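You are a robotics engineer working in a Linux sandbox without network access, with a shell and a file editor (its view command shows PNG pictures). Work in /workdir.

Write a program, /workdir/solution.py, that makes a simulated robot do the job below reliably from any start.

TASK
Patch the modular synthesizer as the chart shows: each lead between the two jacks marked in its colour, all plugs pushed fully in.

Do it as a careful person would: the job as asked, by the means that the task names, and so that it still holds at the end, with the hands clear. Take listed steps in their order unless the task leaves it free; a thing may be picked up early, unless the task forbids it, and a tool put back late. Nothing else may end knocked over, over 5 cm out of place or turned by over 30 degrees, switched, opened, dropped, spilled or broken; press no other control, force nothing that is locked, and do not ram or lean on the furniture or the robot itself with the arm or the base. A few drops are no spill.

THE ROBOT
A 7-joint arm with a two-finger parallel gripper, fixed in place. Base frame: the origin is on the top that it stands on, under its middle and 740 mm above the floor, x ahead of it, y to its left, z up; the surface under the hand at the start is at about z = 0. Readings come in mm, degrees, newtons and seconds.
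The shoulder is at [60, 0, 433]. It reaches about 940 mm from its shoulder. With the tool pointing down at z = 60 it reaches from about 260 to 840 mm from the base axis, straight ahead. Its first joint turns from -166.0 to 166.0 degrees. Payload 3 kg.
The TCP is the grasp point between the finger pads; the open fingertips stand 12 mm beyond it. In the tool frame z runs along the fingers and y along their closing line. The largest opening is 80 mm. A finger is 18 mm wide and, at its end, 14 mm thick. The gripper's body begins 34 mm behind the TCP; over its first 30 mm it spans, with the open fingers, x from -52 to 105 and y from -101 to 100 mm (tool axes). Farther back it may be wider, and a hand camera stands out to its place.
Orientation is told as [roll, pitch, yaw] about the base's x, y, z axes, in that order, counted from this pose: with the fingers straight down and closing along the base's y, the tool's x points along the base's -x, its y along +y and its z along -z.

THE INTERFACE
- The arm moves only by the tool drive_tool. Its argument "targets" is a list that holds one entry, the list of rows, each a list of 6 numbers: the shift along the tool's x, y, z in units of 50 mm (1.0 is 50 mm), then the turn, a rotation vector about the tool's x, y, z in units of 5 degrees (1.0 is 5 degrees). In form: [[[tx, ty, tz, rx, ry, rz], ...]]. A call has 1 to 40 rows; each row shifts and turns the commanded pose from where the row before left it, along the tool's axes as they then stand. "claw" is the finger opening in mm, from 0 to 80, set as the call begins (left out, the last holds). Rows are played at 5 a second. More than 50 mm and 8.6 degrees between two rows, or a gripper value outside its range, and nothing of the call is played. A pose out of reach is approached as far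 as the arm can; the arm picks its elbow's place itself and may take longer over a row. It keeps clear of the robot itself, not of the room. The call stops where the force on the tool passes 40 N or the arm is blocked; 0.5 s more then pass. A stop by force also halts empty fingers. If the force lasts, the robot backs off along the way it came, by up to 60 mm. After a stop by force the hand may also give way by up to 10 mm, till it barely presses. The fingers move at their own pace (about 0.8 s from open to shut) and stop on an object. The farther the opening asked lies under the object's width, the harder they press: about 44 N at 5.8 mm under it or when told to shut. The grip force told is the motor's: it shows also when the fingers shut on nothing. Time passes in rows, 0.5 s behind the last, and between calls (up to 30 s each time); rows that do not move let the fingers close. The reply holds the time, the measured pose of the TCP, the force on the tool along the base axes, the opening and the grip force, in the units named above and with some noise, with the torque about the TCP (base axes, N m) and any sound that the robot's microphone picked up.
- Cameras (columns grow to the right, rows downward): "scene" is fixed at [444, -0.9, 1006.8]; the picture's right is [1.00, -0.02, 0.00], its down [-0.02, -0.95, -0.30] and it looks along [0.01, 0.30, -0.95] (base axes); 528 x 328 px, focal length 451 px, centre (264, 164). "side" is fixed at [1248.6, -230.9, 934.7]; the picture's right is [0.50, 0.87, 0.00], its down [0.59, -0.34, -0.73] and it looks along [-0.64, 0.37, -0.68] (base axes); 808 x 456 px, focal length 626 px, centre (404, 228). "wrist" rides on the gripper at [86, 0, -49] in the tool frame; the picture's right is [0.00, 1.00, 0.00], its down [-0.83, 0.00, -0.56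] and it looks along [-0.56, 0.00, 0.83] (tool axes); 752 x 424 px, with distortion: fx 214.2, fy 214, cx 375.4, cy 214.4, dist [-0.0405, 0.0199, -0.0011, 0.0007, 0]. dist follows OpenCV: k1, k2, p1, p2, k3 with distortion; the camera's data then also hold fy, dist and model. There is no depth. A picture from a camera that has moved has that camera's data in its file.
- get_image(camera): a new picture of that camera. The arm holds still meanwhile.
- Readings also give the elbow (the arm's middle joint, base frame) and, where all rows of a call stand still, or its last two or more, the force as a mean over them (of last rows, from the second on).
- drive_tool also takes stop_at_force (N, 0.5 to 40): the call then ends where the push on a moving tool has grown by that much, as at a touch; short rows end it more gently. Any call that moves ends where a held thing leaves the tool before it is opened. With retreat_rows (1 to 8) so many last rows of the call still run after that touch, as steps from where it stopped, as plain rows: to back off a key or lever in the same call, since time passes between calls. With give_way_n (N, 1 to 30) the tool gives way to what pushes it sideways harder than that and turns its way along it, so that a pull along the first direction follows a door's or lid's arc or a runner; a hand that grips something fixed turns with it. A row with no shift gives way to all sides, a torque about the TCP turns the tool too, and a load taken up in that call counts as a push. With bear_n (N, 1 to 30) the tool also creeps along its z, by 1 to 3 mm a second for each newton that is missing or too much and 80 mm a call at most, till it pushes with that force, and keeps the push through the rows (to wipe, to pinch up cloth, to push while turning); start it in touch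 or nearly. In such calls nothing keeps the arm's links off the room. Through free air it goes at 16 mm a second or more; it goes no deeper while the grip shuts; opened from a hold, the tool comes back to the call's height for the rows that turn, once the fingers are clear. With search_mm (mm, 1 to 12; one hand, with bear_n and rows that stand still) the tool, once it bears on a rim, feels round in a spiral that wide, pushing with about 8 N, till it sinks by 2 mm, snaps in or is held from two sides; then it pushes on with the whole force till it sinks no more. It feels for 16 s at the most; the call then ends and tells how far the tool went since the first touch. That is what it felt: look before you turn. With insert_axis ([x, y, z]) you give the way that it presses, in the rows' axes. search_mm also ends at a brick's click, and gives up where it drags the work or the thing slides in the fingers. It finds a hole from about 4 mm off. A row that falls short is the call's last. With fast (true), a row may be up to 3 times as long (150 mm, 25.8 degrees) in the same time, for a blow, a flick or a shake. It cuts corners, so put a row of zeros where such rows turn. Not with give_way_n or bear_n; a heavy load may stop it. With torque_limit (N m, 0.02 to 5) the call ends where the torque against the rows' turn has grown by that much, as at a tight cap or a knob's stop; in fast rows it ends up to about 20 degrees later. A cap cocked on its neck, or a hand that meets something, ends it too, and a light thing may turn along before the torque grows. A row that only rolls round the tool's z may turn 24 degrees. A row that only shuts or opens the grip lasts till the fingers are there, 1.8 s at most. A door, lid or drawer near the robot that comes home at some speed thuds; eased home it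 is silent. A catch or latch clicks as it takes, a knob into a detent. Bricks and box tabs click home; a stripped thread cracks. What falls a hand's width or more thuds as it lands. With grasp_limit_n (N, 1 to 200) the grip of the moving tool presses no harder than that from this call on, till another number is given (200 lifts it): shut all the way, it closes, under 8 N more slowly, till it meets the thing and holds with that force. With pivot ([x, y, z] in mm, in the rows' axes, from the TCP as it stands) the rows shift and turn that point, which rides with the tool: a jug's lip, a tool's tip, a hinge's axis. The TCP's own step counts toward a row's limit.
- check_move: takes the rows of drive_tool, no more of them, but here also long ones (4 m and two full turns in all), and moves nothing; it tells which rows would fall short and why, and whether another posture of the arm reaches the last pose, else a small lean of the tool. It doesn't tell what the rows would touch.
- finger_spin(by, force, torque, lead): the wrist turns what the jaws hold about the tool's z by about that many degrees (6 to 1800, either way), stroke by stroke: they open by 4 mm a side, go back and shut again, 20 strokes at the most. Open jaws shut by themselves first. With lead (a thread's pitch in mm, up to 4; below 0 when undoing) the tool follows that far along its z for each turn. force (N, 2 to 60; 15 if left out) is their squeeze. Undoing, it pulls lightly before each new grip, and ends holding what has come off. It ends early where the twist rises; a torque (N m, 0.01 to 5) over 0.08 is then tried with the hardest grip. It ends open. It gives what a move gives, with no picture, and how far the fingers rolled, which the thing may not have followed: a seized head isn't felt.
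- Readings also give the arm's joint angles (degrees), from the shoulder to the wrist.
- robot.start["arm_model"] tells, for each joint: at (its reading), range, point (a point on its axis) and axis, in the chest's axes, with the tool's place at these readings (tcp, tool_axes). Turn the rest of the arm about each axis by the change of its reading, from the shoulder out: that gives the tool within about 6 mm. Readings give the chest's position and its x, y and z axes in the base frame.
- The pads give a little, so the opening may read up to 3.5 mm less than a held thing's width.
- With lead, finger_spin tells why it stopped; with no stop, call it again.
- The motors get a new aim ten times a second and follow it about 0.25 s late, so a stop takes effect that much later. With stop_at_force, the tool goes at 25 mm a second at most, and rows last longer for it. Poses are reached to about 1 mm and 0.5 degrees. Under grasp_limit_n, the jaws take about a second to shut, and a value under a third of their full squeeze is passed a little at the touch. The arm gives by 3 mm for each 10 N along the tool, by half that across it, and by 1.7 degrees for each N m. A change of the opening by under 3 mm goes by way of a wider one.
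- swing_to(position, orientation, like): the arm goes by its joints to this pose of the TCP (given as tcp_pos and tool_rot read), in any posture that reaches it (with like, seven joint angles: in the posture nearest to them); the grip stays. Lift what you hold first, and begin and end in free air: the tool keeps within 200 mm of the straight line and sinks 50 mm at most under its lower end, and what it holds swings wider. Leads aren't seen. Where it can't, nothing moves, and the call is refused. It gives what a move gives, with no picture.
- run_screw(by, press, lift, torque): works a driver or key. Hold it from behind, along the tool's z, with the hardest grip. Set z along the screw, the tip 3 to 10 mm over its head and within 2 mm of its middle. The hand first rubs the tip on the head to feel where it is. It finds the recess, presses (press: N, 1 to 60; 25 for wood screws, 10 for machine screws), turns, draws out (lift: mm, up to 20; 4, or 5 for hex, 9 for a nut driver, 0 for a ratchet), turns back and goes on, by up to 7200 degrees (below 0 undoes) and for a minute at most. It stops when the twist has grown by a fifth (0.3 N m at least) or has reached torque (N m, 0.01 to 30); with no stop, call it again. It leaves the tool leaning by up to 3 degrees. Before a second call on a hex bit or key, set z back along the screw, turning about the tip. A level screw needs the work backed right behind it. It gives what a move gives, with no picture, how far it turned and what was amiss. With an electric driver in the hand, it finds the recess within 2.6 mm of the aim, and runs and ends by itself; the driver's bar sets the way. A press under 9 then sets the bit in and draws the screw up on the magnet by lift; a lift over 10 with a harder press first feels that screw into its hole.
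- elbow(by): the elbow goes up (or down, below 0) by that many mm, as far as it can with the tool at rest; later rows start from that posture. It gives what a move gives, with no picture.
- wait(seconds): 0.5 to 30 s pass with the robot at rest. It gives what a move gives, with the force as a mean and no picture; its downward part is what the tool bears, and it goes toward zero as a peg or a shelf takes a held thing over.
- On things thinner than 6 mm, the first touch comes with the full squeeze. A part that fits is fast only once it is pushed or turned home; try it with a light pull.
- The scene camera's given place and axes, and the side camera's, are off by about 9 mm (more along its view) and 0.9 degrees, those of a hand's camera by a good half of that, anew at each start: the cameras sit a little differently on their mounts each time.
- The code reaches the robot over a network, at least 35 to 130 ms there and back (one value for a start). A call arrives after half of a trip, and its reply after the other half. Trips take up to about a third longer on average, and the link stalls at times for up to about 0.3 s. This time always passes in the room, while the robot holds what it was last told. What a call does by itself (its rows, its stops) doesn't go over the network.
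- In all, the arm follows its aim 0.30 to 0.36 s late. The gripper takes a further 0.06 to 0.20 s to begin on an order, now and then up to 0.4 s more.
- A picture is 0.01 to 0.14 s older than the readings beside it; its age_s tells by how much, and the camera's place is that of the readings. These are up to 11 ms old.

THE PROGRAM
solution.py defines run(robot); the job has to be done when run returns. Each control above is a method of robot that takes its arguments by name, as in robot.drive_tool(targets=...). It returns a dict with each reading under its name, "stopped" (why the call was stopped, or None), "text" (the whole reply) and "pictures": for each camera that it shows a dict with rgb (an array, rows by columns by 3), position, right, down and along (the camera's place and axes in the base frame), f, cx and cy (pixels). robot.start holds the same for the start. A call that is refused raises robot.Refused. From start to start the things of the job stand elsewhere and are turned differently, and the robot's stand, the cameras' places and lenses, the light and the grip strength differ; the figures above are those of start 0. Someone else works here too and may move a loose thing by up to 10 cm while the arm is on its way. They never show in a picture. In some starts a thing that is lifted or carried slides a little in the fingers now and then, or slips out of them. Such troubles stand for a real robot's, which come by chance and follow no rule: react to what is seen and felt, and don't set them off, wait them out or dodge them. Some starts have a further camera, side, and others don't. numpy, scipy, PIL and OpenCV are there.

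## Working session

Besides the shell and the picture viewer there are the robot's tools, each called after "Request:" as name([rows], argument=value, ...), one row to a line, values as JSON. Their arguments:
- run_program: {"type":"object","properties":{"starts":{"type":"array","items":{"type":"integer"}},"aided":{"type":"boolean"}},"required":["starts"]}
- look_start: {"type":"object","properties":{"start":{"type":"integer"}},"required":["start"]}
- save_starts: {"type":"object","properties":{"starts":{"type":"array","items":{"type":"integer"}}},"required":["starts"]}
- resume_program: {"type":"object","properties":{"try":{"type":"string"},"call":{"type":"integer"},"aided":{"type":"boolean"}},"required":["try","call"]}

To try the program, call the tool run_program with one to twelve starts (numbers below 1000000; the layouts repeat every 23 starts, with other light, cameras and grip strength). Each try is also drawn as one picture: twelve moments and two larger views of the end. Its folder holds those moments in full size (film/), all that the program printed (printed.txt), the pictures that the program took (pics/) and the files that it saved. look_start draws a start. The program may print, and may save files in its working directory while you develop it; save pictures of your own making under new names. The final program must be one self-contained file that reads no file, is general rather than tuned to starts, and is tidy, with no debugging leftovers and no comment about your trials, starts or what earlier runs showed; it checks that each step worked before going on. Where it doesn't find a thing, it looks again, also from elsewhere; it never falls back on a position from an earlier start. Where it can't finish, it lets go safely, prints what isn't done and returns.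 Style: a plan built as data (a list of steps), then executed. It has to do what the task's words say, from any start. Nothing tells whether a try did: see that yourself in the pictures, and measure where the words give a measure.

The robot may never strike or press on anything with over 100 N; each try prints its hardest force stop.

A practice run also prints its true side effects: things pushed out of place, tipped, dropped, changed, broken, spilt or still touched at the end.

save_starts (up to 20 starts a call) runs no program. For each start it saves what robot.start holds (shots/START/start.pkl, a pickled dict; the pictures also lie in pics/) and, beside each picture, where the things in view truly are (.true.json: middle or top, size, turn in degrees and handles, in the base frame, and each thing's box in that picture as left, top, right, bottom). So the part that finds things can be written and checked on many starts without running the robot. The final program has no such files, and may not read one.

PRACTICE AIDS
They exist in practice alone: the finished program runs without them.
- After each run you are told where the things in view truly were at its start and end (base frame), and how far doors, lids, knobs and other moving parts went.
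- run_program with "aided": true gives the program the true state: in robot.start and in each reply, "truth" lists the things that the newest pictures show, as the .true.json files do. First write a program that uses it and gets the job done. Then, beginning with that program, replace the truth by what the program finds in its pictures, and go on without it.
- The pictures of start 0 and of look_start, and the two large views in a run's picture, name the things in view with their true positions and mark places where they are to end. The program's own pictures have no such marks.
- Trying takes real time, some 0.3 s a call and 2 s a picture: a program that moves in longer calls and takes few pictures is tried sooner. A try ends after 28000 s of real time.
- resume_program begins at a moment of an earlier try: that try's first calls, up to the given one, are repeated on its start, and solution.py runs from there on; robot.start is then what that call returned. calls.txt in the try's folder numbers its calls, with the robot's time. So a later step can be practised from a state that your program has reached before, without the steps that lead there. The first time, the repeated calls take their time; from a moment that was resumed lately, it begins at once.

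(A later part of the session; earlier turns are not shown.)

```bash
cd /workdir && awk 'length>120 {print FILENAME": "FNR": "$0}' src/*.py && cat dev/build.sh && cat dev/sum.sh && wc -l src/*.py
```

```text
src/d_panel.py: 119:     weights = np.array([picture.sample(picture.rgb, points)[1] / length(points - picture.eye) ** 2 for picture in pictures])
src/dbg.py: 18:     im=np.ascontiguousarray(np.where(M.inland[::2,::2,None]>0,120,60)*(1-M.cover[::2,::2].sum(2,keepdims=True).clip(0,1))+M.cover[::2,::2]@RGB)
src/dbg.py: 27:             if abs(x)<299 and -229<y<149: cv2.circle(im,(x+300,150-y),int(c!=4),C[c],-1); cv2.circle(im,(x+300,545-z),int(c!=4),C[c],-1)
src/dbg.py: 40:             if 'force' in str(reply.get('stopped')) and 'as was asked' not in str(reply.get('stopped')): note('   FORCE STOP', CALLS[0], str(reply['stopped'])[:90], {a:b for a,b in k.items() if a!='targets'})
src/dbg.py: 49:         s=STATE[0]; pickle.dump(dict(mount=s.eyes.mount,synth=(s.bench.synth.x,s.bench.synth.y,s.bench.synth.yaw)),open('state.pkl','wb')); note('END',sorted(s.bench.plugged),clock(s),'cpu %.0f'%time.process_time())
src/f_map.py: 44:         total, weights = np.zeros(on_synth.shape + (len(COLOURS) + 1,), np.float32), np.zeros(on_synth.shape, np.float32)
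src/g_room.py: 151:         covered = np.array([self.table.at(self.table.cover[..., colour], spots) > 0.5 for colour in range(len(COLOURS))])
src/g_room.py: 159:         costs = (lack(self.footprints.query(spots[:, :2])[0], 130) + 2 * lack(self.table.at(self.table.inland, spots), 70)
src/g_room.py: 172:         turns, bends, spans = np.array(list(product(range(-90, 91, 6), (0, -45, 45, -90, 90), range(longest, 199, -20)))).T
src/g_room.py: 176:         k = costs.argmin(); note('  spot', self.synth.from_base(tracks[k, -1])[:2].round(), turns[k], bends[k], spans[k], 'cost %.0f' % costs.min())  #D
src/g_room.py: 192:         note('  track', self.synth.from_base(tracks[best[costs.argmin()]][::10])[:, :2].round().tolist(), 'cost %.0f' % costs.min())  #D
src/h_hand.py: 93:             note('   no way', poses is None, self.pose.at, round(self.pose.heading), round(self.pose.tilt), goal.at, round(goal.heading), round(goal.tilt), self.joints)  #D
src/h_hand.py: 128:         if any(length(pose.at - grasp.pose.at) < 12 and abs(pose.axes - grasp.pose.axes).max() < 0.4 for pose in self.failed):
src/h_hand.py: 155:                 pose = fingertips_at(point - off_centre, max(self.bench.floor(point), point[2] - 12), heading + turn, tilt)
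src/h_hand.py: 158:                     note('  grasp', COLOURS[colour], 'plug' if plug else 'cord', self.bench.synth.from_base(point).round(), 'turn', turn, 'tilt', tilt, 'litter', litter)  #D
src/h_hand.py: 199:         self.go(replace(pose, at=fingertips_at(pose.at, self.bench.floor(pose.at) + 1, 0, pose.tilt).at), 3, stop_at_force=2.5)
src/i_eyes.py: 73:                 note('calibrate', np.array([bench.synth.x, bench.synth.y, bench.synth.yaw]), self.mount, '%.2f' % SHARE[0])  #D
src/i_eyes.py: 101:             note('  synth moved', np.array([synth.x - bench.synth.x, synth.y - bench.synth.y, synth.yaw - bench.synth.yaw]), '%.2f' % SHARE[0])  #D
src/i_eyes.py: 116:         note('  local' if synth else '  NO local', synth and PANEL.to_base(synth, JACKS[3]) - self.bench.jack(3), '%.2f' % SHARE[0])  #D
src/i_eyes.py: 139:         in_open = (bench.off_case(voxels) + (voxels[..., 2] > PANEL_Z) > 0) & (bench.chart.from_base(voxels)[..., 1] < -100)
src/i_eyes.py: 192:         plug, match = fit_plug([picture], colour, guess, [4 * guess.way, 0.3 * across], [0.5 * np.cross(guess.way, across)])
src/i_eyes.py: 193:         note('  in hand: match %.2f' % match, 'tip moved', (plug.behind(-15) - guess.behind(-15)) @ np.array([guess.way, across]).T, self.hand.opening)  #D
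src/j_leads.py: 22:     points = [level(foot, z) + min(20 + z - lowest, catch.past_corner) * along_edge for z in np.arange(lowest, 480, 5.0)]
src/j_leads.py: 27:             note('  pull at', catch.spot.round(), 'from z %.0f, %.0f %.0f past %.0f' % (lowest, poses[-1].heading - hand.pose.heading, poses[-1].tilt, catch.past_corner))  #D
src/j_leads.py: 41:         if way and not hand.follow([poses[step] for step in range(now + way, index + way, way)], rest=3, stop_at_force=25):
src/j_leads.py: 44:         FORCES.append('%.0f:%.0f' % (hand.pose.at[2], length(hand.force)) + ('/%.1f' % length(hand.force[:2])) * int(length(hand.force) > 2.5))  #D
src/j_leads.py: 102:     track += np.outer(np.linspace(0, 1, len(track)) ** 2, level(bench.jack(jack)) + 90 * toward(bench.front) - track[-1])
src/j_leads.py: 148:             start = Grasp(colour, fingertips_at(point - 17 * way + aside * np.cross(UP, way), 0, heading, tilt), 0, heading)
src/j_leads.py: 150:                 note('  RAKE', bench.synth.from_base(start.pose.at).round(), aside, tilt, wrapped(heading - bench.front))  #D
src/j_leads.py: 174:             note('  SWEEP', rise, tilt, heading, length(hand.pose.at - last.at), hand.force, hand.stopped, hand.joints)  #D
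src/k_jack.py: 49:                 note('  side %.0f' % wrapped(self.heading - self.bench.front), 'clear %.1f' % self.bench.clearance(seated, 14), 'bend %.0f' % seated.bend)  #D
src/k_jack.py: 124:         self.hand.shut_on(Grasp(self.colour, replace(self.hand.pose, tilt=LEAN), 16, self.heading, Plug(self.place, -UP)))
src/k_jack.py: 170:         if TRUTH: self.eyes.gap_at(self.eyes.snap(), self.colour, self.place); compare(self, self.colour, Plug(self.place, -UP), 'in')  #D
src/l_job.py: 20:         note(COLOURS[colour], 'open', self.bench.open_jacks(colour), [(self.bench.synth.from_base(p.shoulder).astype(int).tolist(), round(wrapped(p.heading - self.bench.front)), round(p.pitch)) for p in plugs], clock(self), draw(self, plugs))  #D
src/l_job.py: 67:         return (catch.past_corner > 0) + 2 * catch.may_jam + 4 * sum(length(catch.spot - spot) < 20 for spot in self.jams)
src/l_job.py: 126:         if grasp := self.clean_grasp(colour, plugs) or self.grasp_on_neighbour(colour) or self.grasp_aloft(colour, plugs):
src/l_job.py: 162:             if np.hypot(synth.x - home.x, synth.y - home.y) < most_shift and abs(wrapped(synth.yaw - home.yaw)) < most_turn:
src/l_job.py: 227:             note('  STAND', stand.query(cords)[0].min(initial=999).round(), self.touches_stand, draw3(bench, [cords]))  #D
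src/l_job.py: 244:         gaps = {jack: [eyes.gap_at(picture, colours[jack], places[jack]) for picture, places in views] for jack in colours}
src/l_job.py: 271:             return any(wrapped(heading - bench.front) > 10 for heading in Socket(self.eyes, wanted[jack], jack).sides()[:1])
#!/bin/bash
cd /workdir
if [ "$1" = final ]; then cat src/[a-z]_*.py | grep -v '#D$' > solution.py; else cat src/[a-z]_*.py src/dbg.py > solution.py; fi
python3 -m py_compile solution.py && wc -l solution.py
#!/bin/bash
cd /workdir; date
for d in runs/$1_*; do echo -n "--- ${d#runs/*_start} "; grep -o 'snaps.*' $d/log.txt | tr '\n' ' '; echo "relays $(grep -c '^  grasp' $d/log.txt) pecks $(grep -c peck $d/log.txt) refused $(grep -c 'SWING ref' $d/log.txt) combs $(grep -c 'comb' $d/log.txt) rakes $(grep -c RAKE $d/log.txt)"
grep -E 'TROUBLE|FORCE|heard [pt]|FAILED|AGAIN|SWEEP|ALOFT|STAND.*True|UNPLUG|ABORT' $d/log.txt | sed -E 's/\[(-?[0-9.]+, ){6}-?[0-9.]+\]//; s/ +/ /g; s/stopped in row [0-9]+: the force on the tool passed its limit at 40 N \(the readings are from//; s/; the commanded pose is now the measured one//' | cut -c1-140
python3 - $d/log.txt <<'PY'
import sys,numpy as np
m=[np.array(l.split('[')[1].split(']')[0].split(),float) for l in open(sys.argv[1]) if 'synth moved' in l]
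if m and np.hypot(*sum(m)[:2])>8: print(' moved',sum(m).round(1))
PY
done
    75 src/a_head.py
   212 src/b_arm.py
   114 src/c_cam.py
   144 src/d_panel.py
    49 src/dbg.py
    92 src/e_plug.py
   143 src/f_map.py
   195 src/g_room.py
   203 src/h_hand.py
   207 src/i_eyes.py
   179 src/j_leads.py
   200 src/k_jack.py
   343 src/l_job.py
  2156 total
```

```bash
cd /workdir && sed -n 1,545p solution.py
```

```text
"""Patches the modular synthesizer as its chart shows, with the wrist camera and by touch.

Lengths are in mm, angles in degrees, forces in newtons; places are in the base frame.
"""
from contextlib import suppress
from dataclasses import dataclass, replace
from functools import cached_property, partial
from itertools import combinations, permutations, product
from typing import Callable

import cv2
import numpy as np
from scipy import ndimage
from scipy.optimize import least_squares, minimize
from scipy.sparse.csgraph import dijkstra
from scipy.spatial import cKDTree
from scipy.spatial.transform import Rotation

UP = np.array([0.0, 0.0, 1.0])


class Trouble(Exception):
    """A step did not work out."""


class Lost(Trouble):
    """The synthesizer cannot be found, so the hand cannot safely work near it."""


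def first(results):
    """The first result that is not None."""
    return next(filter(None, results), None)


def toward(heading):
    """Level unit vector with this heading."""
    angle = np.radians(heading)
    return np.moveaxis(np.array([np.cos(angle), np.sin(angle), 0 * angle]), 0, -1)


def heading_of(vector):
    return float(np.degrees(np.arctan2(vector[1], vector[0])))


def wrapped(angle):
    return (angle + 180) % 360 - 180


def length(vector):
    return np.linalg.norm(vector, axis=-1)


def level(point, z=0.0):
    return np.array([point[0], point[1], z], float)


@dataclass(frozen=True)
class Frame:
    """Place of a thing on the table: x runs to its right and y to its back."""
    x: float
    y: float
    yaw: float
    z: float = 0.0

    @cached_property
    def axes(self):
        return np.array([toward(self.yaw), toward(self.yaw + 90), UP])

    def to_base(self, points):
        return np.asarray(points, float) @ self.axes + [self.x, self.y, self.z]

    def from_base(self, points):
        return (np.asarray(points, float) - [self.x, self.y, self.z]) @ self.axes.T


# ---------------------------------------------------------------- the arm

SHOULDER = np.array([60.0, 0.0, 433.0])
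UPPER_ARM, FOREARM, FOREARM_CROOK = 326.6, 392.8, 12.1
WRIST_BACK, WRIST_ASIDE, WRIST_BULGE, WRIST_RADIUS = 207.0, 88.0, 82.0, 72.0
WRIST_NEAR, WRIST_FAR = 240.0, 690.0        # easy distances of the wrist from the shoulder
LEAST_BEND = -27.0                          # of the wrist, a little short of the joint's stop
CAMERA_IN_TOOL = np.array([86.0, 0.0, -49.0])


def azimuth(point):
    return heading_of(point - SHOULDER)


def posture(at, along):
    """For a tool at this place that points this way: the wrist's distance from the shoulder, and its bend."""
    flange = at - WRIST_BACK * along - SHOULDER
    ahead, aside = (flange * along).sum(-1), length(np.cross(flange, along)) - WRIST_ASIDE
    stretch = np.hypot(ahead, aside)
    cos = (stretch ** 2 + FOREARM ** 2 - UPPER_ARM ** 2) / (2 * stretch * FOREARM)
    return stretch, np.degrees(np.arctan2(aside, ahead) - np.arccos(np.clip(cos, -1, 1))) - FOREARM_CROOK


def wrist_balls(at, along):
    """For a tool at this place that points this way: the middles of the wrist and of the bulge on its left."""
    flange = at - WRIST_BACK * along
    left = np.cross(along, SHOULDER - flange)
    left /= length(left)[..., None]
    middle = flange + WRIST_ASIDE * np.cross(left, along)
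    return np.array([middle, middle + WRIST_BULGE * left])


@dataclass(frozen=True, eq=False)
class Pose:
    """Tool pose: the camera's side faces `heading`, and `tilt` lifts that side."""
    at: np.ndarray
    heading: float
    tilt: float

    @cached_property
    def axes(self):
        ahead = toward(self.heading)
        cos, sin = np.cos(np.radians(self.tilt)), np.sin(np.radians(self.tilt))
        return np.column_stack([cos * ahead + sin * UP, toward(self.heading - 90), sin * ahead - cos * UP])

    @property
    def wrist(self):
        return wrist_balls(self.at, self.axes[:, 2])

    @cached_property
    def stretch(self):
        return posture(self.at, self.axes[:, 2])[0]

    @property
    def bend(self):
        return posture(self.at, self.axes[:, 2])[1]

    def shifted(self, by):
        return replace(self, at=self.at + by)

    def drawn_back(self, distance):
        return self.shifted(-distance * self.axes[:, 2])

    def to_base(self, point):
        return self.at + self.axes @ point

    def eased(self, near=WRIST_NEAR, far=WRIST_FAR):
        """This pose, moved toward or away from the robot until it is in easy reach."""
        pose, outward = self, toward(azimuth(self.at))
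        for _ in range(40):
            missing = np.clip(pose.stretch, near, far) - pose.stretch
            if abs(missing) < 0.5:
                break
            pose = pose.shifted(missing * outward)
        return pose

    def reaching_out(self):
        """This pose, moved away from the robot until the upper arm leans forward."""
        pose, outward = self, toward(azimuth(self.at))
        while length(pose.wrist[0] - SHOULDER - 120 * outward - 304 * UP) < FOREARM or pose.stretch < 270:
            pose = pose.shifted(5 * outward)
        return pose.eased()


def aimed(point, heading, tilt, by=(0.0, 0.0, 0.0)):
    """Pose that puts the tool's point `by` on `point`, the heading counted in the last joint's range."""
    at = point - Pose(point, heading, tilt).axes @ by
    least = azimuth(at) + 45
    return Pose(at, (heading - least) % 360 + least, tilt)


def between(start, end, part):
    return Pose(start.at + part * (end.at - start.at), start.heading + part * (end.heading - start.heading),
                start.tilt + part * (end.tilt - start.tilt))


def line(start, end, step=40.0):
    """Poses on the straight way from start to end."""
    turn = np.hypot(end.heading - start.heading, end.tilt - start.tilt)
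    count = int(max(length(end.at - start.at) / step, turn / 7)) + 1
    return [between(start, end, part) for part in np.arange(1, count + 1) / count]


def through(poses, step):
    """Poses on the straight ways from each of these to the next."""
    return [pose for start, end in zip(poses, poses[1:]) for pose in line(start, end, step)]


def curve(start, end, step=40.0):
    """Poses from start to end that go round the robot and stay in reach."""
    near = min(WRIST_NEAR, start.stretch, end.stretch)
    far = max(WRIST_FAR, start.stretch, end.stretch)
    here, there = (np.array([azimuth(p.at), length(level(p.at - SHOULDER)), p.at[2]]) for p in (start, end))
    poses = line(start, end, step)
    bent = []
    for index, pose in enumerate(poses, 1):
        angle, radius, z = here + (there - here) * index / len(poses)
        bent.append(replace(pose, at=level(SHOULDER, z) + radius * toward(angle)).eased(near, far))
    return bent


class Arm:
    """Drives the tool through poses and keeps the latest readings."""

    def __init__(self, robot):
        self.robot = robot
        self.snaps = 0              # plugs heard to snap in, less those heard to pop out
        self.read(robot.start)

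    def read(self, reply):
        at = np.array(reply["tcp_pos"], float)
        self.axes = Rotation.from_euler("xyz", reply["tool_rot"], degrees=True).as_matrix() * [-1, 1, -1]
        self.joints = reply["joint angles"]
        rough = azimuth(at) + 180 - self.joints[6]
        heading = rough + wrapped(heading_of(self.axes[:, 1]) + 90 - rough)
        self.pose = Pose(at, heading, heading_of([-self.axes[2, 2], self.axes[2, 0]]))
        self.opening = reply["grip_width"]
        self.force = np.array(reply.get("mean force", reply["wrist_force"]), float)
        self.stopped = reply.get("stopped")
        heard = str(reply.get("heard", ""))
        self.snaps += heard.count("snap") - heard.count("pop")

    def order(self, control, **arguments):
        try:
            self.read(control(**arguments))
        except self.robot.Refused as refusal:
            raise Trouble(f"the robot refused a move ({refusal})") from None

    def rows(self, poses, shift=48.0, turn=8.3):
        rows, at, axes = [], self.pose.at, self.axes
        for pose in poses:
            spin = Rotation.from_matrix(axes.T @ pose.axes).as_rotvec(degrees=True)
            count = int(max(length(pose.at - at) / shift, length(spin) / turn)) + 1
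            for _ in range(count):
                rows.append(np.r_[(pose.at - at) @ axes / 50, spin / 5] / count)
                axes = axes @ Rotation.from_rotvec(spin / count, degrees=True).as_matrix()
            at = pose.at
        return np.array(rows).tolist()

    def reaches(self, poses):
        """Whether the arm can follow these poses from where it stands."""
        poses = poses[::-(len(poses) // 40 + 1)][::-1]
        try:
            return not self.robot.check_move(targets=[self.rows(poses, 1000, 170)]).get("would fall short")
        except self.robot.Refused:
            return False

    def follow(self, poses, rest=0, **options):
        """Goes through the poses; False if something stopped the tool on the way."""
        rows = self.rows(poses) + [[0.0] * 6] * rest
        for done in range(0, len(rows), 40):
            self.order(self.robot.drive_tool, targets=[rows[done:done + 40]], **options)
            if self.stopped:
                return False
        if length(self.pose.at - poses[-1].at) > 12:
            raise Trouble("the arm fell short of a pose")
        return True

    def go(self, pose, step=40.0, **options):
        return self.follow(line(self.pose, pose, step), **options)

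    def grip(self, opening):
        self.order(self.robot.drive_tool, targets=[[[0.0] * 6] * 5], claw=opening)

    def is_twisted(self):
        return abs(self.joints[0]) > 145 or abs(self.joints[2]) > 70 or abs(self.joints[4]) > 80

    def swing(self, goal):
        """Goes to a pose by the joints, in short stages, so that the elbow ends on top and the forearm untwisted.

        Returns whether it got there.
        """
        angle, start, joints = azimuth(goal.at), self.pose, np.array(self.joints)
        change = np.array([angle, 5, 0, 140, 0, goal.bend, angle + 180 - goal.heading]) - joints
        for part in np.linspace(0, 1, int(abs(change).max() / 45) + 2)[1:]:
            pose = between(start, goal, part).eased(min(start.stretch, WRIST_NEAR))
            turn = Rotation.from_matrix(pose.axes * [-1, 1, -1]).as_euler("xyz", degrees=True)
            try:
                self.read(self.robot.swing_to(position=pose.at.tolist(), orientation=turn.tolist(),
                                              like=(joints + part * change).tolist()))
            except self.robot.Refused:
                return False
            if self.stopped:
                raise Trouble(f"the hand was stopped on its way ({self.stopped})")
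        return True


# ---------------------------------------------------------------- the hand and its camera

COLOURS = ["yellow", "blue", "red", "green"]
HUES = [(46, 9, 0.73), (220, 14, 0.62), (-2, 12, 0.66), (132, 22, 0.51)]      # hue, its spread, saturation
DARK = 24.0             # pixels below this brightness show no sure colour


def hand_boxes(opening):
    """The hand as boxes in tool axes (x from, to, y from, to, z from, to), the fingers first."""
    gap = opening / 2
    return np.array([
        [-9.5, 9.5, gap, gap + 14, -10, 12], [-9.5, 9.5, -gap - 14, -gap, -10, 12],
        [-10.5, 10.5, gap + 5, gap + 26, -36, -10], [-10.5, 10.5, -gap - 26, -gap - 5, -36, -10],
        [-22, 22, -101, 101, -55, -35], [-30, 30, -101, 101, -105, -55], [-52, -30, -18, 18, -85, -45],
        [72, 111, -16, 16, -88, -48], [30, 80, -6, 6, -105, -70], [-45, 45, -45, 45, -160, -105],
        [-36, 36, -98, -45, -150, -105], [-12, 12, 45, 100, -135, -105], [-48, 48, -48, 48, -290, -160]])


def corners_of(box):
    return np.array([[x, y, z] for x in box[:2] for y in box[2:4] for z in box[4:]], float)


class Picture:
    """A picture of the wrist camera. `mount` corrects its given data: shift, turn, focal length, centre."""

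    def __init__(self, shot, opening, mount):
        self.shot, self.opening = shot, opening
        self.rgb = shot["rgb"].astype(np.float32)
        self.given = Rotation.from_matrix(np.column_stack([shot["right"], shot["down"], shot["along"]]))
        self.correct(mount)

    def correct(self, mount):
        self.eye = np.array(self.shot["position"]) + self.given.apply(mount[:3])
        self.axes = (self.given * Rotation.from_rotvec(mount[3:6], degrees=True)).as_matrix()
        self.focal = np.array([self.shot["f"], self.shot.get("fy", self.shot["f"])]) * (1 + mount[6] / 100)
        self.centre = np.array([self.shot["cx"], self.shot["cy"]]) - 0.5 + mount[7:9]

    def distorted(self, flat):
        k1, k2, p1, p2, k3 = self.shot.get("dist", np.zeros(5))
        x, y = flat[..., 0], flat[..., 1]
        r2 = np.minimum(x * x + y * y, 5)
        gain = 1 + r2 * (k1 + r2 * (k2 + r2 * k3))
        return np.stack([x * gain + 2 * p1 * x * y + p2 * (r2 + 2 * x * x),
                         y * gain + 2 * p2 * x * y + p1 * (r2 + 2 * y * y)], -1)

    def project(self, points):
        seen = (points - self.eye) @ self.axes
        flat = np.where(seen[..., 2:] > 1, seen[..., :2] / np.maximum(seen[..., 2:], 1), 4)
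        return self.distorted(np.clip(flat, -4, 4)) * self.focal + self.centre

    def rays(self, pixels):
        flat = bent = (pixels - self.centre) / self.focal
        for _ in range(12):
            flat = flat + 0.6 * (bent - self.distorted(flat))
        rays = flat @ self.axes.T[:2] + self.axes[:, 2]
        return rays / length(rays)[..., None]

    def on_plane(self, pixels, point, normal=UP):
        rays = self.rays(pixels)
        return self.eye + rays * ((point - self.eye) @ normal / (rays @ normal))[..., None]

    def sample(self, image, points):
        """Values of an image of this picture's size at the points, and which of the points show."""
        pixels = self.project(points).astype(np.float32)
        shape = pixels.shape[:-1]
        pixels = pixels.reshape(shape[0], -1, 2)
        values = cv2.remap(image, pixels, None, cv2.INTER_LINEAR).reshape(shape + image.shape[2:])
        return values, cv2.remap(self.beside_hand, pixels, None, cv2.INTER_NEAREST).reshape(shape) > 0

    def outside(self, solids):
        """Mask of the pixels that none of these solids covers; each is the hull of its points."""
        mask = np.ones(self.rgb.shape[:2], np.uint8)
        for points in solids:
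            points = points[(points - self.eye) @ self.axes[:, 2] > 10]
            if len(points):
                cv2.fillConvexPoly(mask, cv2.convexHull(np.rint(self.project(points)).astype(np.int32)), 0)
        return mask

    @cached_property
    def beside_hand(self):
        """Mask of the pixels that the hand does not cover."""
        to_camera = np.array([[0, 1, 0], [-0.829, 0, -0.559], [-0.559, 0, 0.829]])
        boxes = [(corners_of(box) - CAMERA_IN_TOOL) @ to_camera.T for box in hand_boxes(self.opening)[:4]]
        mask = self.outside(self.shot["position"] + self.given.apply(np.vstack(boxes[side::2])) for side in (0, 1))
        mask[int(self.centre[1] + 0.75 * self.focal[1]):] = 0
        return cv2.erode(mask, np.ones((5, 5)), borderValue=0)

    @cached_property
    def balanced(self):
        """The picture without its colour cast."""
        pixels = np.log(self.rgb[::4, ::4].reshape(-1, 3) + 1)
        tints = (pixels - pixels.mean(1, keepdims=True))[pixels.mean(1) >= np.percentile(pixels.mean(1), 40)]
        cast = np.zeros(3)
        for width in (0.15, 0.1, 0.05, 0.03):
            cast = np.average(tints, 0, np.exp(-(length(tints - cast) / width) ** 2) + 1e-9)
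        return self.rgb / np.exp(cast).astype(np.float32)

    @cached_property
    def smooth(self):
        return cv2.GaussianBlur(self.balanced, None, 2)

    @cached_property
    def saturation(self):
        return cv2.cvtColor(self.smooth, cv2.COLOR_RGB2HSV)[..., 1]

    @cached_property
    def cover(self):
        """For each pixel and each lead's colour, the share of the pixel that has this colour."""
        hue, saturation, value = cv2.split(cv2.cvtColor(cv2.GaussianBlur(self.balanced, None, 0.6), cv2.COLOR_RGB2HSV))
        return np.dstack([np.clip((saturation / full - 0.2) / 0.6, 0, 1) * np.clip(2 * value / DARK - 1, 0, 1)
                          * np.clip(3 - 2.2 * abs(wrapped(hue - middle)) / spread, 0, 1)
                          for middle, spread, full in HUES])


# ---------------------------------------------------------------- the synthesizer and the chart

PANEL_Z = 53.0
MODULE_WIDTH, MODULE_HALF_HEIGHT = 70.0, 64.25
MODULE_COLOURS = np.array([[195, 182, 160], [50, 50, 52], [165, 175, 185], [95, 65, 125]])
JACKS = np.array([[35 * (i - 3.5), -46] for i in range(8)] + [[70 * (i - 1.5), -12] for i in range(4)])


@dataclass(frozen=True)
class Face:
    """A plane that shows the four modules: the panel itself, or its drawing on the chart."""
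    middle: tuple
    slope: float
    scale: float

    def axes(self, frame):
        return Rotation.from_euler("x", self.slope, degrees=True).as_matrix().T @ frame.axes

    def to_base(self, frame, spots):
        return frame.to_base(self.middle) + self.scale * spots @ self.axes(frame)[:2]

    def from_pixels(self, frame, picture, pixels):
        middle, axes = frame.to_base(self.middle), self.axes(frame)
        return (picture.on_plane(pixels, middle, axes[2]) - middle) @ axes[:2].T / self.scale


PANEL = Face((0, 0, PANEL_Z), 0, 1)
DRAWING = Face((0, -5, 164), 60, 1.32)


def likeness(face, frame, pictures):
    """How well the modules' colours show there, in the picture that shows them best (1 at most)."""
    across, up = np.meshgrid(np.linspace(-133, 133, 20), np.linspace(-58, 58, 7))
    spots = np.stack([across.ravel(), up.ravel()], -1)
    colours = np.log(MODULE_COLOURS[(spots[:, 0] // MODULE_WIDTH).astype(int) + 2])
    scores = [0.0]
    for picture in pictures:
        seen, shows = picture.sample(picture.smooth, face.to_base(frame, spots))
        if shows.mean() > 0.6:
            pair = [c[shows] - c[shows].mean(0) for c in (np.log(seen + 5), colours)]
            pair = [(c - 0.6 * c.mean(1, keepdims=True)).ravel() for c in pair]
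            scores.append(pair[0] @ pair[1] / (length(pair[0]) * length(pair[1]) + 0.3) * shows.mean() ** 0.3)
    return max(scores)


def find_face(face, pictures):
    """Rough frame of the thing that bears this face, from its purple module; None if it isn't seen."""
    purple_spot = np.array([1.5 * MODULE_WIDTH, 0])
    guesses = []
    for picture in pictures:
        red, green, blue = np.moveaxis(np.log(picture.smooth + 5), -1, 0)
        purple = ndimage.binary_closing((red - green > 0.08) & (blue - green > 0.3), iterations=3)
        _, _, stats, middles = cv2.connectedComponentsWithStats(purple.astype(np.uint8))
        for pixel in middles[1:][stats[1:, cv2.CC_STAT_AREA] > 250]:
            point = picture.on_plane(pixel, face.middle[2] * UP)
            for yaw in range(-180, 180, 6):
                x, y, _ = point - face.to_base(Frame(0, 0, yaw), purple_spot)
                guesses.append((likeness(face, Frame(x, y, yaw), [picture]), (x, y, yaw), picture))
    fits = [minimize(lambda v: -likeness(face, Frame(*v), [picture]), start, method="Nelder-Mead",
                     options=dict(initial_simplex=start + np.vstack([np.zeros(3), np.diag([10, 10, 4])]),
                                  xatol=0.5, fatol=0.005))
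            for _, start, picture in sorted(guesses, key=lambda guess: -guess[0])[:6]]
    best = min(fits, key=lambda fit: fit.fun, default=None)
    return Frame(*best.x) if best and best.fun < -0.7 else None


def module_edges(face):
    """Points on the modules' borders, and for each the direction in which it gets lighter."""
    upright = ((-2, 1), (-1, -1), (0, 1), (1, -1))[face is DRAWING:]
    edges = [((x * MODULE_WIDTH, y), (way, 0)) for x, way in upright for y in np.linspace(-56, 56, 11)]
    modules, way = ((-1.5, 0.5, 1.5), -1) if face is PANEL else ((-0.5, 1.5), 1)
    edges += [((module * MODULE_WIDTH + x, side * MODULE_HALF_HEIGHT), (0, side * way))
              for module in modules for side in (-1, 1) for x in (-30, -23, -16, -9, 9, 16, 23, 30)]
    return np.array(edges, float).swapaxes(0, 1)


def find_edges(face, frame, picture, reach):
    """Which border points show within `reach` of their expected place, and their true pixels."""
    spots, ways = module_edges(face)
    steps = np.arange(-reach - 3, reach + 3.1, 0.25)
    grid = (spots[:, None, None] + steps[:, None, None] * ways[:, None, None]
            + np.linspace(-3, 3, 5)[:, None] * ways[:, None, None, ::-1])
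    grey, shows = picture.sample(picture.rgb.mean(2), face.to_base(frame, grid))
    grey = grey.mean(2)
    rise = ndimage.gaussian_filter1d(grey, max(3, reach / 2), order=1)[:, 12:-12] / (grey.mean(1)[:, None] + 5)
    peak = rise.argmax(1)
    found = np.flatnonzero(shows.all((1, 2)) & (peak > 0) & (peak < rise.shape[1] - 1) & (rise.max(1) > 0.02))
    before, top, after = (rise[found, peak[found] + step] for step in (-1, 0, 1))
    offsets = steps[12 + peak[found]] + 0.125 * (before - after) / (before - 2 * top + after - 1e-9)
    return found, picture.project(face.to_base(frame, spots[found] + offsets[:, None] * ways[found]))


def fit_face(face, frame, pictures, mount=None, reaches=(10, 4, 2), rise=0.01, least=0.45):
    """Fits the frame, and the camera's mount if given, to the modules' borders.

    `rise` is how far the frame's height may well be off. Returns the frame and the mount. The frame is
    None unless the `least` share of the upright borders in view, and of the front ones, agrees with it.
    """
    def misfits(values):
        parts = []
        for picture, (found, pixels) in zip(pictures, edges):
            if mount is not None:
                picture.correct(values[5:])
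            seen = face.from_pixels(Frame(*values[:4]), picture, pixels)
            parts.append(((seen - spots[found]) * ways[found]).sum(1) - values[4])
        return np.concatenate(parts)

    spots, ways = module_edges(face)
    values = np.r_[frame.x, frame.y, frame.yaw, 0, 0, [] if mount is None else mount]
    spread = np.array([rise, 0.5, 15, 15, 20, 1.5, 1.5, 1.5, 0.5, 1.5, 1.5])[:len(values) - 3]
    for picture in pictures if mount is not None else ():
        picture.correct(mount)
    for reach in reaches:
        edges = [find_edges(face, Frame(*values[:4]), picture, reach) for picture in pictures]
        values = least_squares(lambda v: np.r_[misfits(v) * 10 / reach, v[3:] / spread], values,
                               loss="soft_l1" if reach > 4 else "cauchy", f_scale=1.5).x
    frame = Frame(*values[:4])
    points = face.to_base(frame, spots)
    weights = np.array([picture.sample(picture.rgb, points)[1] / length(points - picture.eye) ** 2 for picture in pictures])
    agrees = np.zeros(weights.size)
    agrees[np.concatenate([index * len(spots) + found for index, (found, _) in enumerate(edges)])] = (
        abs(misfits(values)) < reaches[-1] / 2)
    agrees = agrees.reshape(weights.shape)
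    share = min(np.average(agrees[:, kind], None, weights[:, kind] + 1e-12) * (agrees[:, kind].sum() >= 6)
                for kind in (ways[:, 0] != 0, spots[:, 1] == -MODULE_HALF_HEIGHT))
    return frame if share > least else None, values[5:]


def fit_mount(frame, pictures):
    """The panel's frame and the camera's mount, fitted from several first guesses; None if no fit is close."""
    for shift in sorted(product((0, -14, 14), repeat=3), key=length):
        fitted, mount = fit_face(PANEL, frame, pictures, np.r_[shift, np.zeros(6)], (14, 8, 4, 2), least=0.8)
        if fitted and abs(mount[6:]).max() < 3:
            return fitted, mount
    return None


def locate_face(face, pictures, reaches=(12, 5, 2), **leeway):
    """Frame of the thing that bears this face, wherever it is in the pictures; None if they don't tell."""
    rough = find_face(face, pictures)
    return rough and fit_face(face, rough, pictures, reaches=reaches, **leeway)[0]


# ---------------------------------------------------------------- plugs

TIP_LENGTH, BODY_LENGTH, BODY_RADIUS, CORD_RADIUS = 15.0, 25.0, 4.75, 2.0
PLUG_PARTS = np.array([[0, BODY_LENGTH, BODY_RADIUS], [10, 34, 3.2], [10, 60, CORD_RADIUS]])  # from, to, radius
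CORD_LENGTH = 380.0
```

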